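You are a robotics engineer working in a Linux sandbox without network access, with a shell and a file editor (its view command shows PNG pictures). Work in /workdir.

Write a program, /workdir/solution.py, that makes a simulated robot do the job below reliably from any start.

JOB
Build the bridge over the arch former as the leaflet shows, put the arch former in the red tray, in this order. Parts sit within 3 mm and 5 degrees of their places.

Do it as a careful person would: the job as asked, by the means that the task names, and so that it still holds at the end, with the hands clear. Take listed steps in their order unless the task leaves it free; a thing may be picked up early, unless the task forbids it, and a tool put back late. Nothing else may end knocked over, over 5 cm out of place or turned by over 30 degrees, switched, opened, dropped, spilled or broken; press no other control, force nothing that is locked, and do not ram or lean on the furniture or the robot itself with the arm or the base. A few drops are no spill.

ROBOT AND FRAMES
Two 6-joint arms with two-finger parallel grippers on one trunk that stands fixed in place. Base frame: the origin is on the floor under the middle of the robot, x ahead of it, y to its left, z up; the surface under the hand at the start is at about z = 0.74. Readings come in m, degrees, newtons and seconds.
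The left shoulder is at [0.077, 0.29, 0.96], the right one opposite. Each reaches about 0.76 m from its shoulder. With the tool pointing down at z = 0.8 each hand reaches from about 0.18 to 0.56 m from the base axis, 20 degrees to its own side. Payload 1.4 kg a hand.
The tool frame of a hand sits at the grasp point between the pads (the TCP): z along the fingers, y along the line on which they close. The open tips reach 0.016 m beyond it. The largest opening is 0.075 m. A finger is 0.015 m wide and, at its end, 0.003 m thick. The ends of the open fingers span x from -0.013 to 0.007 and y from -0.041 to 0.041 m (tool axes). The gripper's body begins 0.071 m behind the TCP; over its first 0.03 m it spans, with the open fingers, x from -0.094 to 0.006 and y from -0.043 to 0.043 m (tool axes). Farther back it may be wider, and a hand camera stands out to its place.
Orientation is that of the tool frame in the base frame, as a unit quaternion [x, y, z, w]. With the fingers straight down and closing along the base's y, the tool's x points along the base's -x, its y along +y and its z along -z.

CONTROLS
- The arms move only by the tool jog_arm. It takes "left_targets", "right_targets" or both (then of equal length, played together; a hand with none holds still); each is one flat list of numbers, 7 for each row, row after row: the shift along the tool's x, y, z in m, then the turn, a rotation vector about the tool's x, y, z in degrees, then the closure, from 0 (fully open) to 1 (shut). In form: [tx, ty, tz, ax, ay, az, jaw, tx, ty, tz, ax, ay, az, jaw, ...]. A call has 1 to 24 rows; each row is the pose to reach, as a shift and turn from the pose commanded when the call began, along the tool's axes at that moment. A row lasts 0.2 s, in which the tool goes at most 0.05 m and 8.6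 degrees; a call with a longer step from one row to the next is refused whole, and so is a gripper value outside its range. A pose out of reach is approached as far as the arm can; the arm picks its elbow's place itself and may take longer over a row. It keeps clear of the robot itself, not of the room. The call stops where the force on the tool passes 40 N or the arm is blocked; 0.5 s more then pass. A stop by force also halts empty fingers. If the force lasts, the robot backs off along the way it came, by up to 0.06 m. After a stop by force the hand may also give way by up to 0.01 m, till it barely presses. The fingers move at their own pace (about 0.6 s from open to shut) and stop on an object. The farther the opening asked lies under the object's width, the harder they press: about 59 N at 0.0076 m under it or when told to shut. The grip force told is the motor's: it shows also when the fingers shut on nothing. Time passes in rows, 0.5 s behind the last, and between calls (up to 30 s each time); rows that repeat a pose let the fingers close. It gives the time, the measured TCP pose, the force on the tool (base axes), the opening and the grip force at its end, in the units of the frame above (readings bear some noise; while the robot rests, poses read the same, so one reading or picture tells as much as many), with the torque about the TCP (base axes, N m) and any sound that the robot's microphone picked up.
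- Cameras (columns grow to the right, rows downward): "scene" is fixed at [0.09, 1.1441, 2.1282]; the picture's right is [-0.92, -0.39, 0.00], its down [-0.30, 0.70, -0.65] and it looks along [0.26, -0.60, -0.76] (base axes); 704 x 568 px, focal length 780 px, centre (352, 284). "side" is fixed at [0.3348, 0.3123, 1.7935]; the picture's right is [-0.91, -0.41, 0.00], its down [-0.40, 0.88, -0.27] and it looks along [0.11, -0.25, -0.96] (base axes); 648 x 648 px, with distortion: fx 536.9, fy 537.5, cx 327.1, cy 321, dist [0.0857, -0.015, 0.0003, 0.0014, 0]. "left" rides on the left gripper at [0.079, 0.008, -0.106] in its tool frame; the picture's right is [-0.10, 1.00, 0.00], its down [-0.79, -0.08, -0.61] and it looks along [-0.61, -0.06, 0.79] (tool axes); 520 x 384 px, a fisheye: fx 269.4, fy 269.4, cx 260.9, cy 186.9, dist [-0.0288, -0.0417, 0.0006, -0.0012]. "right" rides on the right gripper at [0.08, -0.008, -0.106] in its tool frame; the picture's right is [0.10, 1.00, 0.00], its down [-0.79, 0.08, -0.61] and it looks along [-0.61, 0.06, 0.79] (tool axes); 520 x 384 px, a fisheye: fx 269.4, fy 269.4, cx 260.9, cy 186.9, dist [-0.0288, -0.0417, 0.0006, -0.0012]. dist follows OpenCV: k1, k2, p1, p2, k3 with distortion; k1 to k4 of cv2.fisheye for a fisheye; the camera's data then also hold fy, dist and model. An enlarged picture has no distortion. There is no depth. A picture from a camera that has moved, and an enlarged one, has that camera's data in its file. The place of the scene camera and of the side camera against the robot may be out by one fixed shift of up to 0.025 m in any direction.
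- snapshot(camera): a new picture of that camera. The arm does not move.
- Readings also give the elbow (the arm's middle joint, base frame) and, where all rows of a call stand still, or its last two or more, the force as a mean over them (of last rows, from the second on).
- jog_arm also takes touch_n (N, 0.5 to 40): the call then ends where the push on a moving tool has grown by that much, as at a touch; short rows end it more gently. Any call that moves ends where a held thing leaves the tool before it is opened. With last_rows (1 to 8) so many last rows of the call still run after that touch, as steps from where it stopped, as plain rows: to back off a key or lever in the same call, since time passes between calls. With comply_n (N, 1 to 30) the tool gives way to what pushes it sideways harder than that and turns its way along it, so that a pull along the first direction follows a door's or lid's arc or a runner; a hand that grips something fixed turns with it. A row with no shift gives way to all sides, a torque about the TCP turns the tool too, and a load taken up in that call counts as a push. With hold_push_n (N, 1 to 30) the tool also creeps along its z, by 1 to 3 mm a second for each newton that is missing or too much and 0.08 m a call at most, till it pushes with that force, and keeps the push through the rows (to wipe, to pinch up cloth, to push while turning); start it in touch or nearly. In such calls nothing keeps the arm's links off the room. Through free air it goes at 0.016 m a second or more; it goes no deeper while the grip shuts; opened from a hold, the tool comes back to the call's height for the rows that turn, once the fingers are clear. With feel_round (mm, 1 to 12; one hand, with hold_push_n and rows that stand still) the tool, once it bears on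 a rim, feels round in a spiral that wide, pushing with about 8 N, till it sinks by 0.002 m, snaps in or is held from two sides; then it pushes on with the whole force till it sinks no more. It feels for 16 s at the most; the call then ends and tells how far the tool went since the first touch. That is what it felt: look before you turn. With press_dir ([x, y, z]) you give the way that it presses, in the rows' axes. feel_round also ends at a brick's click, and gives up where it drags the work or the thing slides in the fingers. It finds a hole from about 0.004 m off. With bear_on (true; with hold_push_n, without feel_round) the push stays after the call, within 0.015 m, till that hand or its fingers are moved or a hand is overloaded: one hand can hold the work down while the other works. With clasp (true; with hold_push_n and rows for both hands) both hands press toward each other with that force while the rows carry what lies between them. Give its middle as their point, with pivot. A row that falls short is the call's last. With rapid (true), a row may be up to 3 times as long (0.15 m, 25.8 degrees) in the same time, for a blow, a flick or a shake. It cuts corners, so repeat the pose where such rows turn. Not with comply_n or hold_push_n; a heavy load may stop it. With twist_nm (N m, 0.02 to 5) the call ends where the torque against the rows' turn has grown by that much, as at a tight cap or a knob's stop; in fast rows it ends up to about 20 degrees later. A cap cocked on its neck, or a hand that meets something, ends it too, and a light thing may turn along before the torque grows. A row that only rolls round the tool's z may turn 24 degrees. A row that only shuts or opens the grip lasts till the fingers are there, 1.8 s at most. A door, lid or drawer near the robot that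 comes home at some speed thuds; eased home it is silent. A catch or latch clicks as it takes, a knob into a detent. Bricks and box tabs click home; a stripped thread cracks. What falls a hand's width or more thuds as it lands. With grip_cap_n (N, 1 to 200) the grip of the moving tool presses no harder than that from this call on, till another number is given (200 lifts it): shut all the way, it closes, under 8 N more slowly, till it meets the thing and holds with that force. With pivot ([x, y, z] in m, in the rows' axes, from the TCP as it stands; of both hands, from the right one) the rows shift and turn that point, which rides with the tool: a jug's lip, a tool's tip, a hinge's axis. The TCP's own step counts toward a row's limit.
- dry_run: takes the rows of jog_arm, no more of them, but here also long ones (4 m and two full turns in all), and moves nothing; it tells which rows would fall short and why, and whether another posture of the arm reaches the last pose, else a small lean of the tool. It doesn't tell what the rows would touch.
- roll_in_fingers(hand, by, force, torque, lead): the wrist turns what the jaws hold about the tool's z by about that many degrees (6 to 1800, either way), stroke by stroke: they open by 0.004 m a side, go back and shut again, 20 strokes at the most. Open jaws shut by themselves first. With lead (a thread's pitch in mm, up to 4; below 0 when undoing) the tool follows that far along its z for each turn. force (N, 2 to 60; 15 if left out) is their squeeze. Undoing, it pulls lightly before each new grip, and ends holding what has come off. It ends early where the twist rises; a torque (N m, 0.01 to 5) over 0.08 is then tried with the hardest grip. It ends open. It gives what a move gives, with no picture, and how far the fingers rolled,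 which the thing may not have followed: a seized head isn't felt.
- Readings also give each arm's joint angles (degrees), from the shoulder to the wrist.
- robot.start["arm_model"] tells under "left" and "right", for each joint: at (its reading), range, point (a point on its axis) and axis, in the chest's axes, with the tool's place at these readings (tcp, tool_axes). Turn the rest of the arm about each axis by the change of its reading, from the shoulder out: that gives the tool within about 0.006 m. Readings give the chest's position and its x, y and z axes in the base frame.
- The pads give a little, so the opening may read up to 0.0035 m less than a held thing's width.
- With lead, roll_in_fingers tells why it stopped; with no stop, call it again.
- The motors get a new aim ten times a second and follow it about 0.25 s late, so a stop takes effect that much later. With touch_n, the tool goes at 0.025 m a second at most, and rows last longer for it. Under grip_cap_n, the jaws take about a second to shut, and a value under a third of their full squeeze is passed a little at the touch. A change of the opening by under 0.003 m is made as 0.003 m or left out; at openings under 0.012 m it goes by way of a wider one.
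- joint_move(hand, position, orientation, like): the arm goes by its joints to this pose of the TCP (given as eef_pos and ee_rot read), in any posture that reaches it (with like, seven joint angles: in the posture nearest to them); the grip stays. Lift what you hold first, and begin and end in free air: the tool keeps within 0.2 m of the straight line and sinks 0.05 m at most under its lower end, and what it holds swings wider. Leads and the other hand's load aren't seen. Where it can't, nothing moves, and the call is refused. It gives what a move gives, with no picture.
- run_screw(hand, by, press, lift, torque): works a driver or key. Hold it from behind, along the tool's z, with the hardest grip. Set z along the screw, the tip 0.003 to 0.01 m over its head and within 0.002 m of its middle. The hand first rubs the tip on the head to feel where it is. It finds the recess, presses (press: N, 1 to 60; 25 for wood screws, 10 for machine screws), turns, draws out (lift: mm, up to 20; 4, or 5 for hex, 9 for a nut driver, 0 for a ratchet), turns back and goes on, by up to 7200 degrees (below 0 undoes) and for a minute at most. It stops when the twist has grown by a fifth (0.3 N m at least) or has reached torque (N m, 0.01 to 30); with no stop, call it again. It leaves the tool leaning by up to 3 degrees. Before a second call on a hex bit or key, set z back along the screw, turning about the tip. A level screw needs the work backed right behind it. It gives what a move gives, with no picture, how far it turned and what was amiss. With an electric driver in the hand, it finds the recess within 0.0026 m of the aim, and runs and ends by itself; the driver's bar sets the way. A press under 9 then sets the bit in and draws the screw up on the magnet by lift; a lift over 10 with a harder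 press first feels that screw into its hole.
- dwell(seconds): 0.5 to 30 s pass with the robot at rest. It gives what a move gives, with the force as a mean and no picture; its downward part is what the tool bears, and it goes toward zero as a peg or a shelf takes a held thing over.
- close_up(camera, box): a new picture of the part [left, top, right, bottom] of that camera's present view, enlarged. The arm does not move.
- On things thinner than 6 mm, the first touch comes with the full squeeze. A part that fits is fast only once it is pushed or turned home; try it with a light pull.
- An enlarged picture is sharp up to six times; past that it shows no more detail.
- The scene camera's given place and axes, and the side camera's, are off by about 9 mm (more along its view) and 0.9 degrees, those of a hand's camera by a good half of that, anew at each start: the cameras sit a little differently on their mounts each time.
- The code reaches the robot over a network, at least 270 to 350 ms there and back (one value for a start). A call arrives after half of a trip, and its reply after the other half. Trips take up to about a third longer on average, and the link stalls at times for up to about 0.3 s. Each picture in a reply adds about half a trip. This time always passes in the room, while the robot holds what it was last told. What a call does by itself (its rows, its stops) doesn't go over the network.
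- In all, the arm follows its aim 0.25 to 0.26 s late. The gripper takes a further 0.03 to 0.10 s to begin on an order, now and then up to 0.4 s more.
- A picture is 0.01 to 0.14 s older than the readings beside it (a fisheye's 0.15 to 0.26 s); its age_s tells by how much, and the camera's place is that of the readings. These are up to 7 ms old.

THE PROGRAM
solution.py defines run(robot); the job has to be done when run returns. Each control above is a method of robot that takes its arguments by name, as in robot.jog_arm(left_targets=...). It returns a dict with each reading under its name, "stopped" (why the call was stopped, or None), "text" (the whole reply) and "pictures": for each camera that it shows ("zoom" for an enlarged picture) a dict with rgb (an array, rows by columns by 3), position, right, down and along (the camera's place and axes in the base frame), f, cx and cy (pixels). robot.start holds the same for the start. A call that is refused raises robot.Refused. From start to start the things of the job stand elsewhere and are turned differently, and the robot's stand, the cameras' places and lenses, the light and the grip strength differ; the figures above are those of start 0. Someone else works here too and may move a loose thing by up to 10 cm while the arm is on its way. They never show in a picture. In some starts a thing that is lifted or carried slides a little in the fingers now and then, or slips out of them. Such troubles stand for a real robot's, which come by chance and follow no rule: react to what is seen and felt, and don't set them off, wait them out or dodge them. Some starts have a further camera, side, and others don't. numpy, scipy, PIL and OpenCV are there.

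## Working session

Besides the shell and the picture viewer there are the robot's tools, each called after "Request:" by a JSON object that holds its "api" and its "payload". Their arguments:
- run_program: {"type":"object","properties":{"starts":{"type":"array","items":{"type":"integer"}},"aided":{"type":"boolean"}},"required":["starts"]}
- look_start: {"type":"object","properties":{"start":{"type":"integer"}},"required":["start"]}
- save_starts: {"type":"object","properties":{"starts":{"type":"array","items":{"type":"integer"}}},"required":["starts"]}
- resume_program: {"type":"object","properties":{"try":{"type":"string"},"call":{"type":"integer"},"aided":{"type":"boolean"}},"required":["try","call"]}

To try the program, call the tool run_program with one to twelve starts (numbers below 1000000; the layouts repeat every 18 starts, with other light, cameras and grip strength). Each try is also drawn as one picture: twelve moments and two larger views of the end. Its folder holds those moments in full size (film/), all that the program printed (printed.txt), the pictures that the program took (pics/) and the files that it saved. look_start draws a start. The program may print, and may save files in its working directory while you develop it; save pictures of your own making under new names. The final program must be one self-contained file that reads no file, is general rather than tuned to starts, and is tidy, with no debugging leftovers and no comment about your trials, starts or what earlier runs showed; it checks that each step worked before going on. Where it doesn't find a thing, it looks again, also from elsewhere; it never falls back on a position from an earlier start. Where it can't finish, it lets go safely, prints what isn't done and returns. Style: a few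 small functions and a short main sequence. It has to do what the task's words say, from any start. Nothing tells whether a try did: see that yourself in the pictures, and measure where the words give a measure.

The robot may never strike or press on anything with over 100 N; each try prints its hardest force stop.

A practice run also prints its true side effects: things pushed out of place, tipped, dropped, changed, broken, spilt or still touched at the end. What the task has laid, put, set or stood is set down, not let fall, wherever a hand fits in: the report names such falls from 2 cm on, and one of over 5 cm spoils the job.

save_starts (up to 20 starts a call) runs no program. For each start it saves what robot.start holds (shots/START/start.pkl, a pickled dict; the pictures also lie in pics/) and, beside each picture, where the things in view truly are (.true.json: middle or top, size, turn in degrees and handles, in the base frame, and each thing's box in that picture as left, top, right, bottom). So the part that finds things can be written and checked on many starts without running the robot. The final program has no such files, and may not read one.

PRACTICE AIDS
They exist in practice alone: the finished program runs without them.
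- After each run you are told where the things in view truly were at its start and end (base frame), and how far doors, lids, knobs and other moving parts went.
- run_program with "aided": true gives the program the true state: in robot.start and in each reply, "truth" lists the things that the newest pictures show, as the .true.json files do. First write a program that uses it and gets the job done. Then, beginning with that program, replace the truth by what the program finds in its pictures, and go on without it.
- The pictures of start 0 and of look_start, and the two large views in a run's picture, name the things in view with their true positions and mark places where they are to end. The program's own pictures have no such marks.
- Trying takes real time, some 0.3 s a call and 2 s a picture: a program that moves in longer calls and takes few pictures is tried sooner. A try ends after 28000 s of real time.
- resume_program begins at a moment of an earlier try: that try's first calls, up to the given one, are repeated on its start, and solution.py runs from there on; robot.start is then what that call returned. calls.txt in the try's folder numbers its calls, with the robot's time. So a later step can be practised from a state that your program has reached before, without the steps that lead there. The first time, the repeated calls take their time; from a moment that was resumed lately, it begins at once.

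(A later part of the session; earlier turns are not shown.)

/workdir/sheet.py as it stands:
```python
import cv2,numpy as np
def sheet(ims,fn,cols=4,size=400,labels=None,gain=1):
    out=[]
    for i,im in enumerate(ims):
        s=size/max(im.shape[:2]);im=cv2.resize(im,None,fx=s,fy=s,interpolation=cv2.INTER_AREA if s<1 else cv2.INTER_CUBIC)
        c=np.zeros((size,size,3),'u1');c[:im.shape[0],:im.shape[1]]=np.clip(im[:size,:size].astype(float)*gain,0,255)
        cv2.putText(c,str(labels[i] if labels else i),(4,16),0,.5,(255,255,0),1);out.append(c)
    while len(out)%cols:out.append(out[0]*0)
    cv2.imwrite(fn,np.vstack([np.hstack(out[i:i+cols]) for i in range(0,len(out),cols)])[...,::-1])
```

```bash
cd /workdir && cat src/g_cell.py src/j_job.py src/k_check.py
```

```text
# ---------------------------------------------------------------- the table and what is known to stand on it

CELL = 4.0                       # mm, the grain of maps of the table


def footprint(body, origin, size):
    """A map, with rows along y, of where the body's lower solids stand."""
    cells = np.zeros(size, np.uint8)
    for solid in body.solids():
        if solid[:, 2].min() < TABLE_Z + 70 * MM:
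            cv2.fillConvexPoly(cells, cv2.convexHull(((solid[:, :2] / MM - origin) / CELL).round().astype(np.int32)), 1)
    return cells


class Cell:
    def __init__(self, robot):
        self.robot, self.arms = robot, [Arm(robot, name) for name in ("left", "right")]
        self.plate, self.parts = None, []

    def of_kind(self, kind):
        return [part for part in self.parts if part.kind == kind]

    def built(self):
        return [part for part in self.parts if part.site is not None]

    def loose(self):
        return [part for part in self.parts if part.site is None and part.kind != "tray"]

    def place(self, site):
        return self.plate.T @ site.T

    def bodies(self, without=None):
        return [part.body for part in [self.plate] + self.parts if part and part is not without]

    def fixed(self, without=None):
        """The table, the plate, the leaflet behind it, the tray and the bridge as far as it stands."""
        parts = [part for part in [self.plate] + self.built() + self.of_kind("tray") if part is not without]
        return Body.joined([TABLE, LEAFLET.at(self.plate.T)] + [part.body for part in parts])

    def bridge(self, without=()):
        """The plate with what is built on it, as one shape."""
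        return Shape([(colour, apply(inv(self.plate.T) @ part.T, corners) / MM) for part in [self.plate] + self.built()
                      if part not in without for colour, corners in part.shape.solids], self.plate.shape.lines)

    def stages(self, part, downs, avoid=()):
        """Roomy poses for laying the part on the table: some well-spread ones for each yaw and each direction that is to point down."""
        x0, y0, _ = self.plate.T[:3, 3] / MM
        x, y = np.meshgrid(np.arange(max(x0 - 280, 220), 620, CELL), np.arange(y0 - 460, y0 + 460, CELL))
        taken = footprint(Body.joined(self.bodies(without=part) + list(avoid)), (x[0, 0], y[0, 0]), x.shape)
        room = cv2.distanceTransform(1 - taken, cv2.DIST_L2, 3) * CELL
        stages = []
        for down, yaw in itertools.product(downs, range(0, 360, 15)):
            T = turn(Z, yaw) @ resting(part.kind, down)
            least = cv2.erode(room, footprint(part.shape.body.at(T), (-38 * CELL, -38 * CELL), (77, 77)), borderValue=0)
            merit = np.where(least > 14, np.minimum(least, 50) - abs(y - y0) / 25 - abs(x - 400) / 25, -np.inf)
            for _ in range(10):
                if np.isfinite(merit.max()):
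                    best = np.unravel_index(merit.argmax(), merit.shape)
                    stages.append(shift(x[best], y[best], TABLE_Z / MM) @ T)
                    merit[np.hypot(x - x[best], y - y[best]) < 70] = -np.inf
        return np.reshape(stages, (-1, 4, 4))

    def easiest(self, arms, tools, costs, opening, part, least=2, bulk=0):
        """The arm and the index of the tool pose that cost least, among those that leave the hand clear of all but the part.

        The hand behind the fingers needs `bulk` mm more. Gives None where there is no such pose.
        """
        obstacles = Body.joined([self.fixed(without=part)] + [other.body for other in self.loose() if other is not part])
        costs = costs + np.array([arm.effort(tools, least) for arm in arms])
        for a, i in zip(*np.unravel_index(np.argsort(costs, None)[:np.isfinite(costs).sum()], costs.shape)):
            gaps = obstacles.gaps(arms[a].body(tools[i], opening))
            if min(gaps.min(), gaps[6 * np.size(opening):].min() - bulk) > least / 2:
                return arms[a], i
        return None


# ---------------------------------------------------------------- the bridge, in the leaflet's order

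Site = collections.namedtuple("Site", "rank kind T")
SITES = [Site(rank, *entry) for rank, entry in enumerate([
    ("former", np.eye(4)),
    *(("abutment", shift(0, 99.5 * s, -6) @ turn(Z, 90 - 90 * s)) for s in (1, -1)),
    *(("stone", shift(z=-12.6) @ turn(X, angle * s) @ shift(z=73.2)) for angle in (54, 36, 18) for s in (1, -1)),
    ("keystone", shift(z=60.6)),
    *(("pier", shift(0, 117.4 * s, 33.4)) for s in (1, -1)),
    ("deck", shift(z=88.8)),
    ("lamp", shift(z=97.5))])]
ARCH = SITES[:-4]
TILTS = {"abutment": range(3, 24, 2), "stone": range(0, 27, 2), "keystone": range(0, 27, 2), "deck": range(0, 23, 2)}


def goals_for(kind, T):
    """Poses for letting go of a part whose place is T, and their costs.

    Far from the robot the hand cannot close along x, so a part goes in near edge first; a stone at the crown can also be
    held by its upper edges and slide the last few mm.
    """
    tilts = np.array(TILTS.get(kind, [0]))
    goals, costs = tipped(T, tilts), tilts * {"abutment": tilts / 6, "deck": 2.0}.get(kind, 1.0)
    if "stone" in kind and T[2, 2] > 0.9:
        drops = np.arange(8, 15, 2)
        goals, costs = np.concatenate([goals, T @ shift(z=drops)]), np.r_[costs, drops]
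    return (goals[:, None] @ symmetries(kind)).reshape(-1, 4, 4), np.repeat(costs, len(symmetries(kind)))


def plan(cell, parts, goals, costs, patience=2):
    """The next move on the way to the goals; it takes another part aside where that one is in the way."""
    planner = Planner(cell.arms, cell.fixed(without=parts[0]), cell.loose())
    for rests, twist in ((1, 0), (1, 30), (4, 42)):
        twists = range(-twist, twist + 1, 6) if parts[0].site is None else [0]
        move = planner.first_move(parts, goals, costs, cell.stages(parts[0], RESTS[parts[0].kind][:rests]), twists)
        if move:
            break
    else:
        raise Trouble(f"no grasp takes the {parts[0].kind} there")
    if not move.in_the_way:
        return move
    if not patience:
        raise Trouble(f"the {move.in_the_way[0].kind} is in the way")
    return plan_aside(cell, move.in_the_way[0], move.hands + [move.part.shape.body.at(move.goal)], patience - 1)


def rests_for(part):
    return RESTS[part.kind][:1 if part.T[2, 2] > 0.9 else None]


def plan_aside(cell, part, avoid=(), patience=2):
    stages = cell.stages(part, rests_for(part), [*avoid, part.body])
    if not len(stages):
        raise Trouble(f"there is no room to lay the {part.kind} aside")
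    move = plan(cell, [part], stages, apart(stages, part.T)[0] / 100, patience)
    move.last = False
    return move


def walled_in(cell, part):
    """Whether the bridge will bar the way to the part by the time that it is needed."""
    if part.kind == "former" or part.middle[0] < cell.plate.middle[0] or part.middle[2] > PLATE_Z + 25 * MM:
        return False
    if abs(part.middle[1] - cell.plate.middle[1]) > 0.3:
        return False
    needed = max(site.rank for site in SITES if site.kind == part.kind)
    bridge = [SHAPES[site.kind].body.at(cell.place(site)) for site in SITES[:needed]]
    stages = cell.stages(part, rests_for(part))
    return not Planner(cell.arms, Body.joined([cell.fixed()] + bridge), []).first_move([part], stages, np.zeros(len(stages)), stages[:0])


# ---------------------------------------------------------------- checking the bridge and setting it right

SEATED = (2, 1, 0.7, 0.7, 0.7, 1)                 # how far a part that went in well may be from its place


def surroundings(cell, site):
    return apply(cell.place(site), np.vstack([box((-45, 45), (-55, 55), (-20, 20)) * MM, SHAPES[site.kind].body.corners]))


def sight_bridge(cell, arm, view, without=()):
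    """The step from where the bridge is mapped to where this arm sees it from here."""
    others = [part.body for part in cell.parts if part.site is None or part in without]
    fit = best_fit(cell.bridge(without), cell.plate.T, view, (2, 0.5), arm.blockers() + others)
    note("bridge", cell.plate, fit)
    if fit.score < (0.35 if apart(fit.T, cell.plate.T)[0] < 7 else 0.5):
        raise Trouble("the bridge does not show where it stood")
    if fit.count > 150 and fit.score > 0.5:
        arm.learn_landmark(cell.plate.T, fit)
    before, view.T = view.T, arm.tool @ arm.mount
    return view.T @ inv(before) @ fit.T @ inv(cell.plate.T)


def check_standing(cell, arm, view, seen):
    """Makes sure that the built parts in the picture are still there."""
    for part in cell.built():
        blockers = arm.blockers() + [body.at(seen) for body in cell.bodies(without=part)]
        fit = Fit(part.shape, seen @ part.T, view, SEATED, blockers)
        if fit.count > 70 and fit.score < 0.3:
            note("gone", part, fit)
            raise Trouble(f"the {part.kind} has left its place")


def miss(cell, part, T=None):
    """How far a built part's middle lies from its place, and how the part is turned."""
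    middle = pose(part.shape.middle)
    return between(cell.place(part.site) @ middle, (part.T if T is None else T) @ middle) * [1, 1, 1, 1, 1, part.kind != "lamp"]


def seated(cell, part):
    """Whether a part bears on what it should. The stones and the former can still slide across the bridge."""
    limits = {"former": (99, 3, 3, 3, 3, 4), "stone": (99, 2.3, 2, 4.5, 3.5, 4), "keystone": (99, 2.3, 2, 4.5, 3.5, 4),
              "abutment": (2.5, 2.5, 2, 2.5, 2.5, 3)}.get(part.kind, (3, 3, 3.5, 4, 4, 4))
    return (abs(miss(cell, part)) < limits).all()


def misfits(cell):
    return [part for part in cell.built() if not seated(cell, part) or "stone" in part.kind and not -1.4 < miss(cell, part)[0] < 2.6]


def measure(cell, arm, parts, doubted=None):
    """How far built parts show from their places; None for one that should show there and does not."""
    view = arm.look(np.vstack([surroundings(cell, part.site) for part in parts]))
    above = [other for other in cell.built() if other.site not in ARCH and parts[0].site in ARCH]
    seen, misses = sight_bridge(cell, arm, view, without=[doubted] + above), {}
    for part in parts:
        blockers = arm.blockers() + [body.at(seen) for body in cell.bodies(without=part)]
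        guess = seen @ (part.T if seated(cell, part) else cell.place(part.site))
        wedged = [tipped(guess, 5)] if "stone" in part.kind else []
        fit_in = functools.partial(best_fit, part.shape, guess, spread=SEATED, blockers=blockers, widenings=(1, 3, 8), others=wedged)
        fit = fit_in(view)
        if 5 < fit.count < 60:
            fit = fit_in(arm.look(apply(guess, part.shape.body.corners)))
        note("built", part, fit)
        if fit.count >= 40 or part is doubted:
            misses[part] = miss(cell, part, inv(seen) @ fit.T) if fit.count >= 40 and fit.score >= 0.45 else None
            trace("SITS", label(part), misses[part], round(fit.score, 2), fit.count)
    truth(cell)
    return misses


def record(cell, part, off):
    """Puts a measured part on the map. One that is seated keeps only the offsets that it is free to have."""
    place, middle = cell.place(part.site), pose(part.shape.middle)
    part.T = moved(place @ middle, off) @ inv(middle)
    if seated(cell, part):
        part.T = moved(place, off * ((1, 1, 0, 0, 0, 1) if part.kind == "former" else ("stone" in part.kind, 0, 0, 0, 0, 0)))


def look_closer(cell, part):
    """Measures a built part from three sides, as one picture hardly tells its distance; forgets it where it does not show."""
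    arm, weights, misses = cell.arms[0 if part.middle[1] > 0 else 1], [], []
    for lean, yaw, roll in ((5, 0, 0), (45, 0, 0), (15, 50, 25)):
        look_over(cell, arm, part.middle / MM, lean, yaw, roll, distance=220)
        if (off := measure(cell, arm, [part], part)[part]) is not None:
            sight = np.r_[unit(part.middle - (arm.tool @ arm.mount)[:3, 3]), 0, 0, 0]
            weights.append(np.eye(6) - 0.98 * np.outer(sight, sight))
            misses.append(off)
    if misses:
        trace("FUSED", label(part), np.linalg.solve(sum(weights), sum(map(np.dot, weights, misses))), len(misses))
        record(cell, part, np.linalg.solve(sum(weights), sum(map(np.dot, weights, misses))))
    else:
        trace("LOST", label(part))
        cell.parts.remove(part)


def search_bridge(cell):
    """Looks for missing parts at the next places of the bridge."""
    for site in empty_sites(cell, SITES)[:2]:
        if site.kind in missing(cell):
            part = Part(site.kind, cell.place(site))
            part.site = site
            cell.parts.append(part)
            look_closer(cell, part)


def review(cell, arm, parts, doubted=None):
    """Measures built parts from where the hand is, and looks closer at those that seem amiss."""
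    for part, off in measure(cell, arm, parts, doubted).items():
        if off is not None:
            record(cell, part, off)
        if off is None or part in misfits(cell):
            look_closer(cell, part)


def check_work(cell, arm, part):
    """Measures a part that the hand has just left, and the stones beside it."""
    near = [other for other in cell.built() if "stone" in other.kind and 0 < np.linalg.norm(other.middle - part.middle) < 40 * MM]
    review(cell, arm, [part] + near, part)


def inspect(cell):
    """Measures all that is built, the arch and what stands above it, each half with the arm on its side."""
    for arm, sites in itertools.product(cell.arms, (ARCH, SITES[len(ARCH):])):
        if parts := [part for part in cell.built() if part.site in sites and part.site.T[1, 3] * arm.side >= 0]:
            look_over(cell, arm, apply(cell.plate.T, np.array([0, 55 * arm.side, 60]) * MM) / MM, 15, 15, distance=250)
            review(cell, arm, parts)


def push(cell, part, point, direction):
    """Pushes a stone to its place at a point of it (mm); tells whether a hand could get at it.

    The shut fingertips do it, but from behind the far one of the open fingers, which reaches farther.
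    """
    opening = OPEN if direction[0] < -0.5 else 0
    place, tips = cell.place(part.site), Body.joined(fingers(opening))
    stone, run_up = part.shape.body.at(place), 5 - miss(cell, part)[:3] @ direction

    def setback(T):
        """How far the tool at T has to stay back for the fingers just to touch the stone in its place."""
        return next((d for d in np.arange(0, 14, 0.25) if tips.at(moved(T, -d * direction)).gap(stone) > 0), 99)

    leans, rolls, yaws = (np.mgrid[0:41:5, -60:61:15, -90:91:180] if opening else np.mgrid[0:91:10, 0:1, -90:91:30]).reshape(3, -1)
    tools = pose(apply(place, np.array(point) * MM)) @ turn(Y, -leans) @ turn(X, rolls) @ turn(Z, yaws) @ DOWN
    tools = tools @ shift(0, np.sign(yaws) * opening / 2, -16)
    setbacks = np.array([setback(T) for T in tools])
    tools = moved(tools, -np.outer(setbacks, direction))
    costs = np.where(setbacks < 14, setbacks / 3 + abs(yaws) / 90, np.inf)
    costs = [np.where(arm.room(moved(tools, -run_up * direction)) > 0, costs, np.inf) for arm in cell.arms]
    choice = cell.easiest(cell.arms, tools, costs, opening, part, least=1, bulk=6)
    if not choice:
        return False
    arm, end = choice[0], tools[choice[1]]
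    trace("PUSH", label(part), miss(cell, part), direction, arm.name, leans[choice[1]], rolls[choice[1]], yaws[choice[1]], setbacks[choice[1]])
    ready, arm.opening = moved(end, -run_up * direction), opening
    travel(cell, arm, ready @ shift(z=-35))
    arm.move(sight_bridge(cell, arm, arm.look(surroundings(cell, part.site))) @ ready, pace=5)
    seen = sight_bridge(cell, arm, arm.look(surroundings(cell, part.site)), without=[part])
    arm.settle(seen @ end, abs(direction))
    arm.move(seen @ ready, pace=4)
    arm.move(seen @ ready @ shift(z=-35), pace=6)
    arm.grip(OPEN)
    check_work(cell, arm, part)
    return True


def set_right(cell, part):
    """Tries the gentlest remedy for a part that is out of place; the last is to take it up anew. Tells whether there was one."""
    off = miss(cell, part)
    distance, angle = np.linalg.norm(off.reshape(2, 3), axis=1)
    if "stone" in part.kind and seated(cell, part):
        if push(cell, part, *(((-22, 0, 11), X) if off[0] < 0 else ((22, 0, 18), -X))):
            return True
    elif "stone" in part.kind and distance < 7 and angle < 12 and part.touch_ups < 3:
        if push(cell, part, (0, 0, 25.8), -cell.place(part.site)[:3, 2]):
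            return True
    bears = any(other.body.gap(part.body) < 3 for other in cell.built() if other.site.rank > part.site.rank)
    if bears or cell.of_kind("former")[0] not in cell.built() or seated(cell, part) and distance < 2.8:
        return False
    trace("REPICK", label(part))
    site, part.site = part.site, None
    try:
        plan(cell, [part], *goals_for(part.kind, cell.place(site)))
    except Trouble:
        part.site = site
    return part.site is None


def touch_up(cell):
    """Sets right, the worst first, what is out of place on the bridge."""
    while wrong := [part for part in misfits(cell) if part.touch_ups < 4]:
        keep(cell)
        part = max(wrong, key=lambda part: np.linalg.norm(miss(cell, part)[:3]))
        part.touch_ups += 1
        if not set_right(cell, part):
            part.touch_ups = 4
```

```bash
cd /workdir && cat src/l_build.py src/m_main.py src/c_vision.py
```

```text
# ---------------------------------------------------------------- building

SEARCH = [(0, 0, 0), (0, 0, 0), (2, 0, 0), (-2, 0, 0), (0, 2, 0), (0, -2, 0), (0, 0, 0.9), (0, 0, -0.9)]     # x, y, yaw


def way_in(site, goal):
    """The poses by which a part goes the last bit: the first is just clear of what it meets, the last is where it is let go."""
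    kind, outward, tilt = site.kind, np.sign(site.T[1, 3]), np.degrees(np.arcsin(abs(goal[2, 0])))
    if kind == "abutment":       # the near inner corner dips into the pocket and slides up against its walls; then the rest follows
        corner = apply(goal, np.array([-22 * outward, -32.7, 0]) * MM)
        steep = pivoted(goal, corner, Y, min(0, tilt - 5))
        dipped = pivoted(steep, corner, X, 3.5 * outward)
        return [shift(x, y * outward, z) @ T for x, y, z, T in ((2.2, 2.2, 10, dipped), (2.2, 2.2, 1.5, dipped), (-3, -3, 1.5, dipped),
                                                                (-3, -2, 0.5, steep), (-1.5, -0.5, -1, goal))]
    if "stone" in kind:          # a tipped stone kicks back as it falls flat, and the former will drag the crown a little
        slope = np.degrees(np.arccos(site.T[2, 2]))
        x, y = 1.5 - slope / 40 + min(tilt / (9 if slope > 27 else 6), 3), outward * (36 - slope) / 30
        return [shift(x, 0, 6 if outward else 8) @ goal, shift(x, y, 1) @ goal]
    if kind == "former":         # it must not come down on the stop strip
        return [shift(-1.5, 0, 8) @ goal, shift(-1, 0, 0) @ goal]
    return [shift(z=14 if kind == "lamp" else 12) @ goal, shift(z=-2) @ goal]


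def sight_load(cell, move, site, known=None):
    """Measures the held part in the fingers, and sights the bridge unless the deck hides it."""
    arm, part = move.arm, move.part
    check_grip(move)
    view = arm.look(np.vstack([part.body.corners, surroundings(cell, site)]), 20)
    seen = known if known is not None and part.kind == "deck" else sight_bridge(cell, arm, view)
    check_hold(cell, move, view, carried=known is None)
    if known is None:
        check_standing(cell, arm, view, seen)
    return seen


def choose_goal(cell, move, site):
    """The pose for letting go that suits best how the part sits in the fingers."""
    arm, (goals, costs) = move.arm, goals_for(site.kind, cell.place(site))
    room = np.array([arm.room(np.array(way_in(site, goal)) @ inv(arm.held)).min() for goal in goals])
    costs = np.where(apart(goals, move.goal)[1] < 30, costs + 10 * np.clip(1 - room, 0, None), np.inf)
    choice = cell.easiest([arm], goals @ inv(arm.held), costs, [move.width, move.opening], move.part, least=0.4)
    if not choice:
        raise Trouble(f"the {site.kind} sits too far askew in the fingers")
    trace("  goal", between(cell.place(site), goals[choice[1]]), room[choice[1]])
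    return goals[choice[1]]


def insert(cell, move, site, goal, seen):
    """Brings the held part home; where it stays proud, it is tried again a little to the side."""
    arm, part, way = move.arm, move.part, way_in(site, goal)
    for x, y, yaw in SEARCH:
        arm.move(seen @ way[0] @ inv(arm.held), pace=6)
        seen = sight_load(cell, move, site, seen)
        trace("hover miss", between(seen @ way[0], part.T))
        first, *rest = [moved(seen @ T, [x, y, 0, 0, 0, yaw]) @ inv(arm.held) for T in way]
        arm.settle(first)
        for T in rest:
            arm.move(T, pace=2.5, touching=True)
            trace("  lag", between(arm.aim, arm.read))
        seen = sight_load(cell, move, site, seen)
        proud = (part.body.corners - part.shape.body.at(seen @ goal).corners)[:, 2].max() / MM
        trace("end miss", between(seen @ way[-1], part.T), round(proud, 1))
        astray = np.linalg.norm(between(seen @ way[-1], part.T)[:2])
        if astray < 6 and ("stone" in part.kind or proud < (6 if part.kind == "deck" else 4)):
            break
        arm.move(shift(z=6) @ arm.tool, pace=4)
    else:
        raise Trouble(f"the {part.kind} does not go in")
    axes = np.array([part.kind in ("stone", "keystone", "former"), part.kind == "former", 0])
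    off = between(part.T, seen @ way[-1])[:3] * axes
    if np.linalg.norm(off) > 0.5:
        arm.aim = arm.read
        arm.settle(moved(arm.tool, off), axes)


def build_in(cell, move, site):
    """Sets the held part in its place on the bridge and looks whether it sits there."""
    arm, part = move.arm, move.part
    beside = shift(-70, 0, 30) if part.kind == "deck" else shift(z=35)
    travel(cell, arm, beside @ move.goal @ inv(arm.held))
    seen = sight_load(cell, move, site)
    try:
        insert(cell, move, site, choose_goal(cell, move, site), seen)
        let_go(arm, move.opening)
    finally:
        if not arm.part:         # set down, or slipped out above its place
            part.site, part.T = site, cell.place(site)
    check_work(cell, arm, part)


def carry_out(cell, move, site=None):
    """Takes the move's part up, and builds it in at the site or lays it down."""
    trace("MOVE", describe(move))
    move.arm.failed.append(move.tool)
    if reach_round(cell, move):
        take_hold(move)
        move.arm.move(shift(z=30) @ move.arm.tool, pace=6)
        check_grip(move)
        if move.last and site is not None:
            build_in(cell, move, site)
        else:
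            lay_down(cell, move)
    move.arm.failed.pop()


def fill(cell, site):
    """Does the next move towards having a part at the site."""
    kind = site.kind
    place = SHAPES[kind].body.at(cell.place(site))
    there = sorted((part for part in cell.loose() if part.body.gap(place) < 0), key=lambda part: -part.middle[2])
    aside = [part for part in there[:1] if part.kind != kind] or [part for part in cell.loose() if walled_in(cell, part)]
    if aside:
        carry_out(cell, plan_aside(cell, aside[0]))
    else:
        parts = there[:1] or [part for part in cell.loose() if part.kind == kind]
        carry_out(cell, plan(cell, parts, *goals_for(kind, cell.place(site))), site)


def empty_sites(cell, sites):
    return [site for site in sites if site not in [part.site for part in cell.parts]]


def build(cell, sites):
    """Fills the sites in their order, and looks over the whole at the end."""
    inspected = False
    for _ in range(50):
        touch_up(cell)
        if missing(cell):
            survey(cell)
        keep(cell)
        if empty := empty_sites(cell, sites):
            fill(cell, empty[0])
        elif inspected:
            return
        else:
            inspect(cell)
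            inspected = True
    raise Trouble("the building makes no headway")


# ---------------------------------------------------------------- taking the former away

DRAWN = 68.0                     # mm that the former is slid out from under the arch


def slide_former(cell, move, y):
    """Pulls the held former out in short steps. It brushes the stones unless it keeps the y at which it was seen at rest."""
    arm, former = move.arm, move.part
    lead = 2.2 * np.tanh((former.middle[1] / MM - 300 * arm.side) / 150)     # under the pull the arm yields towards its shoulder
    for count in range(25):
        view = arm.look(surroundings(cell, former.site))
        seen = sight_bridge(cell, arm, view, without=[former])
        check_hold(cell, move, view)
        off = between(seen @ cell.place(former.site), former.T)
        trace("DRAW", off, between(arm.aim, arm.read)[:3])
        truth(cell)
        if off[0] < 8 - DRAWN:
            return
        length = min(2 + count, 4) if off[0] > -42 else DRAWN + off[0]
        arm.move(shift(-length, 0.5 * (y - off[1]) + lead * (count == 0)) @ arm.true_pose(arm.aim, arm.errors), pace=4, touching=True)
    raise Trouble("the former does not come out")


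def draw_out(cell):
    """Slides the former out by its handle, with a grip so light that it stays flat on the plate."""
    former = cell.of_kind("former")[0]
    keep(cell)
    if former.site is None:
        return
    planner = Planner(cell.arms, cell.fixed(without=former), cell.loose())
    move = planner.first_move([former], cell.place(former.site) @ shift([-DRAWN]), np.zeros(1), np.zeros((0, 4, 4)))
    if not move or not reach_round(cell, move):
        raise Trouble("the fingers do not get round the former's handle")
    trace("MOVE", describe(move), move.grasp[:3, 3] / MM)
    arm, former.touch_ups = move.arm, former.touch_ups + 1
    seen = sight_bridge(cell, arm, arm.look(surroundings(cell, former.site)), without=[former])
    find_again(cell, arm, former)
    rest = between(seen @ cell.place(former.site), former.T)
    trace("REST", rest)
    arm.settle(move.tool, Y)
    take_hold(move, force=2 + 3 * former.touch_ups)
    try:
        slide_former(cell, move, rest[1])
    finally:
        let_go(arm, move.opening)
    former.site = None
    find_again(cell, arm, former)


def check_bridge(cell):
    """Makes sure that the bridge stands without the former."""
    inspect(cell)
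    for part in cell.built():
        part.touch_ups = 0
    touch_up(cell)


def in_tray(cell):
    former, tray = cell.of_kind("former")[0], cell.of_kind("tray")[0]
    corners = apply(inv(tray.T), former.body.corners) / MM
    return (abs(corners[:, :2]) < [94, 79]).all() and corners[:, 2].min() < 10


def put_away(cell):
    """Lays the former in the tray, and looks from above whether it lies there."""
    former, tray = cell.of_kind("former")[0], cell.of_kind("tray")[0]
    inside = turn(Z, np.arange(0, 360, 10)) @ shift(16, 0, 4)
    spare = (np.array([91, 76]) - abs(apply(inside, former.shape.body.corners)[..., :2]).max(1) / MM).min(1)
    for _ in range(8):
        keep(cell)
        if not in_tray(cell):
            carry_out(cell, plan(cell, [former], tray.T @ inside[spare > 4], 0.4 * np.clip(10 - spare[spare > 4], 0, None)))
            continue
        arm = cell.arms[0 if tray.middle[1] > 0 else 1]
        look_over(cell, arm, tray.middle / MM, 15, distance=280)
        for part in (tray, former):
            find_again(cell, arm, part)
        if in_tray(cell):
            return
    raise Trouble("the former does not get into the tray")


# ---------------------------------------------------------------- the job

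def free_hands(cell):
    """Lifts both hands, lays down what they hold and opens them."""
    for arm in cell.arms:
        with contextlib.suppress(Trouble):
            arm.move(backed(arm.tool, 30), pace=6)
        if arm.part and arm.width > 2:
            put_aside(cell, arm)
        arm.part = None
        arm.grip(OPEN)


def get_bearings(cell):
    for arm in cell.arms:
        calibrate(cell, arm)
    survey(cell)


def persevere(cell, step):
    """Does a step; after trouble it frees the hands, finds everything anew and goes on."""
    for attempt in range(8):
        try:
            if attempt:
                free_hands(cell)
            if attempt and step is not get_bearings:
                inspect(cell)
                survey(cell)
            return step(cell)
        except (Trouble, cell.robot.Refused) as trouble:
            trace("TROUBLE", trouble)
            last = trouble
    raise Trouble(last)


STEPS = {
    "finding the parts": get_bearings,
    "building the arch": functools.partial(build, sites=ARCH),
    "setting piers, deck and lamp": functools.partial(build, sites=SITES),
    "drawing the former out": draw_out,
    "checking the bridge": check_bridge,
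    "putting the former in the tray": put_away,
}


def do_job(cell, first=0):
    for done, step in list(enumerate(STEPS.values()))[first:]:
        try:
            trace("STEP", done)
            persevere(cell, step)
        except Trouble as trouble:
            print(f"Not done: {', '.join(list(STEPS)[done:])}. The trouble: {trouble}.")
            break
    else:
        astray = [part for part in cell.built() if not seated(cell, part) or abs(miss(cell, part)[0]) > 3]
        wrong = [part.kind for part in astray + empty_sites(cell, SITES[1:])]
        print(f"Not in place: {', '.join(wrong)}." if wrong else "The bridge stands and the former lies in the tray.")
    with contextlib.suppress(Trouble, cell.robot.Refused):
        free_hands(cell)
        for arm in cell.arms:
            park(cell, arm)


# ---------------------------------------------------------------- pictures

class View:
    """A pinhole picture, taken from the camera pose T."""

    def __init__(self, picture, T):
        self.image = picture["rgb"].astype(np.float32)
        self.f, self.centre, self.T = picture["f"], np.array([picture["cx"], picture["cy"]]), T
        self.size = np.array(self.image.shape[1::-1])

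    def project(self, points):
        """Pixels and depths."""
        c = apply(inv(self.T), points)
        depth = np.maximum(c[..., 2:], MM)
        return c[..., :2] / depth * self.f + self.centre, depth[..., 0]


def edge_points(shape, T, view, blockers, spacing=5):
    """Points along the visible edges of a shape: their pixels, the pixels' normals, and how a step of T moves them."""
    eye = view.T[:3, 3]
    sight = apply(inv(T), eye) - shape.start
    left, right = (sight * shape.left).sum(1) >= 0, (sight * shape.right).sum(1) >= 0
    edges = np.flatnonzero(np.where(shape.smooth, left ^ right, left | right))
    span = shape.end - shape.start
    reach = np.maximum(np.linalg.norm(sight - span / 2, axis=1), 0.08)
    count = np.maximum(np.linalg.norm(span, axis=1) / reach * view.f / spacing, 1).astype(int)[edges]
    edge = np.repeat(edges, count)
    local = shape.start[edge] + span[edge] * np.concatenate([(np.arange(n) + 0.5) / n for n in count])[:, None]
    points = apply(T, local)
    pixels, depth = view.project(points)
    keep = np.flatnonzero((pixels > 4).all(1) & (pixels < view.size - 5).all(1) & (depth > 0.03))
    keep = keep[~Body.joined([shape.body.at(T), *blockers]).hides(points[keep], eye)]
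    edge, points, pixels, depth = edge[keep], points[keep], pixels[keep], depth[keep]

    across = unit(np.cross(span[edge] @ T[:3, :3].T, points - eye))
    flat = across @ view.T[:3, :2]
    gain = view.f / depth / np.maximum(np.linalg.norm(flat, axis=1), 0.1)
    slopes = np.hstack([across * MM, np.cross(points - T[:3, 3], across) * DEG]) * gain[:, None]
    return pixels, unit(flat), slopes


def edge_strengths(view, pixels, normals, reach):
    """How clearly an edge shows at each whole-pixel offset along the normals."""
    offsets = np.arange(-reach - 2, reach + 3)
    tangents = normals[:, ::-1] * [1, -1]
    grid = (pixels[:, None, None] + normals[:, None, None] * offsets[:, None, None]
            + tangents[:, None, None] * np.linspace(-3, 3, 5)[:, None]).astype(np.float32)
    profile = cv2.remap(view.image, grid.reshape(len(pixels), -1, 2), None, cv2.INTER_LINEAR, borderMode=cv2.BORDER_REPLICATE)
    profile = profile.reshape(len(pixels), len(offsets), 5, 3).mean(2)
    return np.linalg.norm(ndimage.gaussian_filter1d(profile, 1.1, axis=1, order=1), axis=2)[:, 2:-2]


def crests(strength):
    """Weights from 0 to 1 at the maxima of the edge strengths, and the maxima's exact offsets."""
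    a, b, c = strength[:, :-2], strength[:, 1:-1], strength[:, 2:]
    offsets = np.arange(b.shape[1]) - b.shape[1] // 2 + np.clip(0.5 * (a - c) / np.minimum(a - 2 * b + c, -1e-6), -1, 1)
    return ((b >= a) & (b > c)) * b * b / (b * b + 9), offsets


class Fit:
    """Where a shape's edges lie best on those of a picture, from a guess that is good to `spread` (mm, degrees) along the axes."""

    ALIKE = 8                    # about so many neighbouring points err alike, and so count as one

    def __init__(self, shape, guess, view, spread, blockers=(), axes=np.eye(3)):
        self.shape, self.guess, self.view, self.blockers = shape, guess, view, blockers
        self.spread = np.kron(np.eye(2), axes) * np.repeat(spread, 6 // len(spread))
        self.T, self.score, self.information, self.count = guess, 0.0, np.zeros((6, 6)), 0
        for reach, trials in ((None, 40), (8, 8), (4, 1), (4, 1)):
            if not self.improve(reach, trials):
                break

    def improve(self, reach, trials):
        pixels, normals, slopes = edge_points(self.shape, self.T, self.view, self.blockers)
        self.count = len(pixels)
        if self.count < 15:
            self.score = 0.0
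            return False
        play = np.linalg.norm(slopes @ self.spread, axis=1).mean()
        reach = reach or int(np.clip(2.5 * play, 6, 60))
        weights, offsets = crests(edge_strengths(self.view, pixels, normals, reach))
        best = np.argsort(-weights, axis=1)[:, :max(2, reach // 4)]
        weights, offsets = np.take_along_axis(weights, best, 1), np.take_along_axis(offsets, best, 1)
        prior, drift = np.linalg.inv(self.spread @ self.spread.T), between(self.guess, self.T)

        def support(steps, blur):
            misses = offsets - (steps @ slopes.T)[..., None]
            near = weights / (1 + (misses / blur) ** 2) ** 2
            return near, 0.5 * near.max(-1).sum(-1) - 0.5 * ((steps + drift) @ prior * (steps + drift)).sum(-1)

        steps = np.random.default_rng(0).normal(size=(10 * trials, 6)) @ self.spread.T * min(1, 0.4 * reach / play)
        steps[0] = 0
        if trials > 1:
            steps = steps[np.r_[0, np.argsort(-support(steps, reach / 4)[1])[:trials // 3]]]
        steps = steps[:trials]
        for blur in np.geomspace(reach / 3, 1.2, 7):
            near = support(steps, blur)[0]
            share = near.max(-1) / blur ** 2 / (self.ALIKE if trials == 1 else 1)
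            goal = (near ** 2 * offsets).sum(-1) / np.maximum((near ** 2).sum(-1), 1e-12)
            information = np.einsum("tn,ni,nj->tij", share, slopes, slopes, optimize=True)
            steps = np.linalg.solve(information + prior, ((share * goal) @ slopes - prior @ drift)[..., None])[..., 0]
        near, merit = support(steps, 1.5)
        winner = merit.argmax()
        self.T, self.information = moved(self.T, steps[winner]), information[winner]
        self.score = float(near[winner].max(-1).mean())
        return True


def best_fit(shape, guess, view, spread, blockers=(), widenings=(1, 2.5, 5), axes=np.eye(3), others=()):
    """Tries ever wider spreads, and the other guesses; each of these has to fit clearly better."""
    tries = [(rank, guess, factor) for rank, factor in enumerate(widenings)] + [(1.2, other, widenings[1]) for other in others]
    fits = [(rank, Fit(shape, T, view, np.multiply(spread, factor), blockers, axes)) for rank, T, factor in tries]
    return max(fits, key=lambda tried: tried[1].score - tried[0] * (0.03 + 4 / (tried[1].count + 1)))[1]
```

```bash
cd /workdir && cat exp.py && cat main_run.py && cat main_inject.py | head -60 && cat fits.py && ls runs/035_start222 runs/035_start222/snaps | head -60
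```

```text
import glob as _g
for _f in sorted(_g.glob('/workdir/src/[a-z]_*.py')): exec(compile(open(_f).read(),_f,'exec'))
import pickle,time,json,os,sys,builtins,traceback
from sheet import sheet
from lib import layout,draw,KIND
np.set_printoptions(precision=2,suppress=True,linewidth=200)
PL={0:(585,50),1:(535,50),2:(535,-200),3:(535,50),4:(535,50),5:(635,0),6:(635,50),7:(635,50),8:(585,-50),9:(485,0),10:(535,0),11:(585,-50),12:(535,0),13:(585,-50),14:(585,-50),15:(585,50),16:(535,100),17:(535,0)}
START=int(os.getcwd().split('start')[-1].split('_')[0]) if 'start' in os.getcwd() else 0
_log=open('log.txt','w') if 'runs' in os.getcwd() else sys.stdout
LIMIT=1100
class Done(BaseException):pass
def records(d):
    f=open(d+'/rec.pkl','rb')
    while True:
        try:yield pickle.load(f)
        except EOFError:return
class Replay:
    class Refused(Exception):pass
    def __init__(s,run,upto=10**9):
        global START
        s.d=_g.glob(f'/workdir/runs/{run}*')[0];s.it=records(s.d);s.start=next(s.it)[2];s.z=iter(sorted(_g.glob(s.d+'/pics/*zoom.png'),key=lambda f:int(os.path.basename(f).split('_')[0])));s.left=upto
        START=int(s.d.split('start')[-1])
    def __getattr__(s,n):
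        def f(**k):
            s.left-=1;m,k0,r=next(s.it,(None,)*3);s.asked=(n,k)
            if m!=n or s.left<0:raise Done(f'{n} asked, {m} recorded')
            if 'zoom' in r['pictures']:r['pictures']['zoom']['rgb']=cv2.imread(next(s.z))[...,::-1]
            return r
        return f
class Spy:
    def __init__(s,robot):s.r=robot;s.start=robot.start;s.last=None;s.Refused=robot.Refused;s.n=0;s.t=0;s.truth=None;s.t0=time.time();s.rec=None if isinstance(robot,Replay) else open('rec.pkl','wb');s.keep('start',{},robot.start)
    def keep(s,n,k,r):
        if s.rec:pickle.dump((n,k,{**r,'pictures':{c:{a:b for a,b in p.items() if a!='rgb'} for c,p in r.get('pictures',{}).items()}}),s.rec);s.rec.flush()
    def __getattr__(s,n):
        def f(**k):
            s.last=getattr(s.r,n)(**k);s.n+=1;s.keep(n,k,s.last);s.t=s.last.get('time_s',s.t)
            if s.last.get('pictures') and s.last.get('truth'):s.truth=s.last['truth']['things'] if isinstance(s.last['truth'],dict) else s.last['truth']
            if s.n>LIMIT:raise Done('too many calls')
            if s.last['stopped'] or 'out of reach' in s.last['text']:trace('STOP',[l for l in s.last['text'].split('\n') if not l.startswith(('left_','right_','chest'))])
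            return s.last
        return f
spy=None;N=[0];LAST={};FITS='fits' if 'runs' in os.getcwd() else '/workdir/runs/replay/fits'
def trace(*a):
    if a[0]=='MOVE':a+=(f'real {time.time()-spy.t0:.0f} cpu {time.process_time():.0f} sim {spy.t:.0f}',)
    builtins.print(f'[{spy.n if spy else 0}]',*a,file=_log,flush=True)
def note(tag,part,fit):
    os.makedirs(FITS,exist_ok=True);N[0]+=1;LAST[N[0]]=fit;LAST.pop(N[0]-12,0)
    im=draw(fit.view,[(fit.shape,fit.T)],fit.blockers);cv2.putText(im,f'{N[0]} {tag} {part.kind} {fit.score:.2f}',(5,im.shape[0]-8),0,.7,(255,255,0),2)
    cv2.imwrite(f'{FITS}/{N[0]:03d}.jpg',im[...,::-1])
    trace(f'   #{N[0]}',tag,part.kind,f'{fit.score:.2f}',fit.count,between(fit.guess,fit.T))
def label(p):return p.kind[:4]+(str(p.site.rank) if p.site else '')
def keep(cell):
    if 'runs' not in os.getcwd():return
    os.makedirs('snaps',exist_ok=True);P=cell.parts
    A=[{**{k:v for k,v in a.__dict__.items() if k not in('robot','part','lens')},'lens':{k:v for k,v in a.lens.items() if k!='rgb'}} for a in cell.arms]
    pickle.dump((A,cell.plate.T,[(p.kind,p.T,p.site and p.site.rank,p.touch_ups) for p in P]),open(f'snaps/{spy.n}.pkl','wb'))
def restored(robot,f):
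    global spy
    A,P,parts=pickle.load(open(f,'rb'));c=Cell.__new__(Cell);c.robot=robot;c.arms=[];c.plate=Part('plate',P);c.parts=[]
    if robot:spy=Spy(robot);spy.n=int(os.path.basename(f)[:-4])
    for d in A:a=Arm.__new__(Arm);a.__dict__.update(d);a.robot=spy;a.part=None;c.arms.append(a)
    for k,T,r,n in parts:p=Part(k,T);p.site=None if r is None else SITES[r];p.touch_ups=n;c.parts.append(p)
    return c
BBOX={'former':(-32.3,0,30.3),'abutment':(0,0,23.8),'stone':(0,0,13.2),'keystone':(0,0,13.2),'pier':(0,0,32.2),'deck':(0,0,9.3),'lamp':(0,0,30.5)}
def truth(cell,things=None):
    things=things or spy.truth
    if not things:return
    P=shift(PL[START%18][0]-5,PL[START%18][1],756);o=[]
    for t in things:
        if 'centre' not in t or KIND.get(t['name'],'tray')=='tray':continue
        k=KIND[t['name']];d,s=min(((np.array(t['centre'])*1000-apply(P@s.T,np.array(BBOX[k])*MM)*1000,s) for s in SITES if s.kind==k),key=lambda e:np.linalg.norm(e[0]))
        if np.linalg.norm(d)<30:o.append((s.rank,f"{k[0]}{s.rank}({d[0]:.0f},{d[1]:.1f},{d[2]:.1f} y{t['yaw']:.0f} t{t['tilt']:.0f})"))
    trace('TRUTH',*[x for _,x in sorted(o)])
def describe(m):
    T=m.goal@m.grasp
    return f"{m.arm.name} {m.part.kind} w{m.width:.0f} twist {m.twist} from {m.part.T[:2,3]*1000} to {m.goal[:3,3]*1000} last={m.last} tilt {np.degrees(np.arcsin(abs(m.goal[2,0]))):.0f} lean {'u' if T[2,0]>0 else 'd'}{np.degrees(np.arccos(-T[2,2])):.0f}"
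def seeded(robot):
    global spy
    spy=Spy(robot);cell=Cell(spy)
    P=shift(*PL[START%18],756)@shift(-5)
    for a in cell.arms:park(cell,a)
    for a in cell.arms:
        for w in(75,45):
            a.grip(w);sh=finger_outline(a.width)
            v=a.look(apply(a.tool,box((-40,6),(-45,45),(-25,16))*MM));v.T=a.mount
            f=Fit(sh,np.eye(4),v,(np.sqrt(a.covariance[15,15])+.3,.5));a.learn_mount(f);trace('finger',round(f.score,2),a.errors[15:])
        a.grip(75)
        for i,(dx,dy,z,lean,yaw,roll) in enumerate([(-130,0,180,15,0,0),(-110,30,160,25,-40,0),(-70,-20,150,20,-60,30),(-110,0,150,40,-20,-15),(-80,60,160,20,70,10)]):
            for back in range(0,200,10):
                T=P@shift(dx-back,dy*a.side,z)@turn(X,-a.side*roll)@turn(Y,-lean)@turn(Z,-a.side*yaw)@DOWN
                if a.room(T)>8:break
            a.follow([a.joints(T)])
            v=a.look(apply(P,box((-95,45),(-150,150),[0])*MM))
            f=Fit(SHAPES['plate'],P,v,(20,4) if i==0 else (6,1.5),a.blockers());trace('plate',round(f.score,2),f.count,between(P,f.T))
            if f.score>.5:a.learn_landmark(P,f)
        trace(a.errors);park(cell,a)
    cell.plate=Part('plate',P);cell.parts=[Part(k,T) for k,T,_ in layout(START)]
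    return cell
def started(robot):
    global spy
    spy=Spy(robot);cell=Cell(spy)
    persevere(cell,get_bearings)
    b=np.mean([a.errors[:3] for a in cell.arms],0);b[2]=0;L=layout(START);o=[]
    for p in cell.parts:
        d,g=min((apart(T@S,moved(p.T,-b)) for k,T,_ in L if k==p.kind for S in symmetries(k)),key=lambda e:e[0]+e[1]);o.append(f'{p.kind[:4]} {d:.0f}/{g:.0f}')
    trace('SURVEY plate',(cell.plate.T[:2,3]/MM-b[:2]).round(),'trim',*[a.trim(a.errors).round() for a in cell.arms],*o)
    pickle.dump(([a.errors for a in cell.arms],cell.plate.T,[(p.kind,p.T) for p in cell.parts]),open(f'/workdir/cells/{START%18}.pkl','wb'))
    return cell
import sys;sys.path.insert(0,'/workdir')
import exp
from exp import *
def run(robot):
    try:
        R=json.load(open('/workdir/resume.json')).get(str(START)) if robot.start.get('time_s',0)>1 else None
        cell=restored(robot,'/workdir/runs/'+R['snap']) if R else started(robot)
        if R:exec(R.get('code',''),exp.__dict__,dict(cell=cell))
        do_job(cell,R['step'] if R else 1)
        trace('END',[label(p) for p in misfits(cell)],f'real {time.time()-exp.spy.t0:.0f} cpu {time.process_time():.0f}')
        for cam in ('scene',):
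            exp.spy.snapshot(camera=cam);truth(cell)
    except (Exception,Done): trace('CRASH',traceback.format_exc())
import sys;sys.path.insert(0,'/workdir')
import exp
from exp import *
_way=exp.way_in;_cw=exp.check_work;done=set()
RANKS={0:(3,7,9),1:(5,8,9),2:(4,6,9)}[START%3] if START!=204 else ()
def way_in(site,goal):
    w=_way(site,goal)
    return [shift(4)@T for T in w] if site.rank in RANKS and site.rank not in done else w
def check_work(cell,arm,part):
    r=part.site.rank;_cw(cell,arm,part)
    if r==9 and 9 not in done and START in(223,225) and part in cell.parts:trace('INJECT lost');cell.parts.remove(part)
    done.add(r)
exp.way_in=way_in;exp.check_work=check_work
def run(robot):
    try:
        cell=started(robot)
        do_job(cell,1)
        trace('END',[label(p) for p in misfits(cell)],f'real {time.time()-exp.spy.t0:.0f} cpu {time.process_time():.0f}')
        exp.spy.snapshot(camera='scene');truth(cell)
    except (Exception,Done): trace('CRASH',traceback.format_exc())
import sys,glob,cv2,numpy as np
from sheet import sheet
d=glob.glob(f'/workdir/runs/{sys.argv[1]}*')[0];ns=[]
for a in sys.argv[2:]:
    ns+=list(range(int(a.split('-')[0]),int(a.split('-')[1])+1)) if '-' in a else [int(a)]
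ims=[cv2.imread(f'{d}/fits/{n:03d}.jpg') for n in ns];ims=[i[...,::-1] for i in ims if i is not None]
sheet(ims,'/tmp/s.png',min(len(ims),4 if len(ims)>6 else 3),400 if len(ims)>6 else 520)
runs/035_start222:
calls.txt
film
film.png
fits
log.txt
pics
printed.txt
rec.pkl
snaps
solution.py

runs/035_start222/snaps:
130.pkl
142.pkl
162.pkl
188.pkl
203.pkl
228.pkl
246.pkl
268.pkl
305.pkl
317.pkl
330.pkl
351.pkl
374.pkl
408.pkl
420.pkl
443.pkl
478.pkl
495.pkl
509.pkl
536.pkl
557.pkl
605.pkl
66.pkl
662.pkl
711.pkl
763.pkl
813.pkl
867.pkl
870.pkl
927.pkl
```

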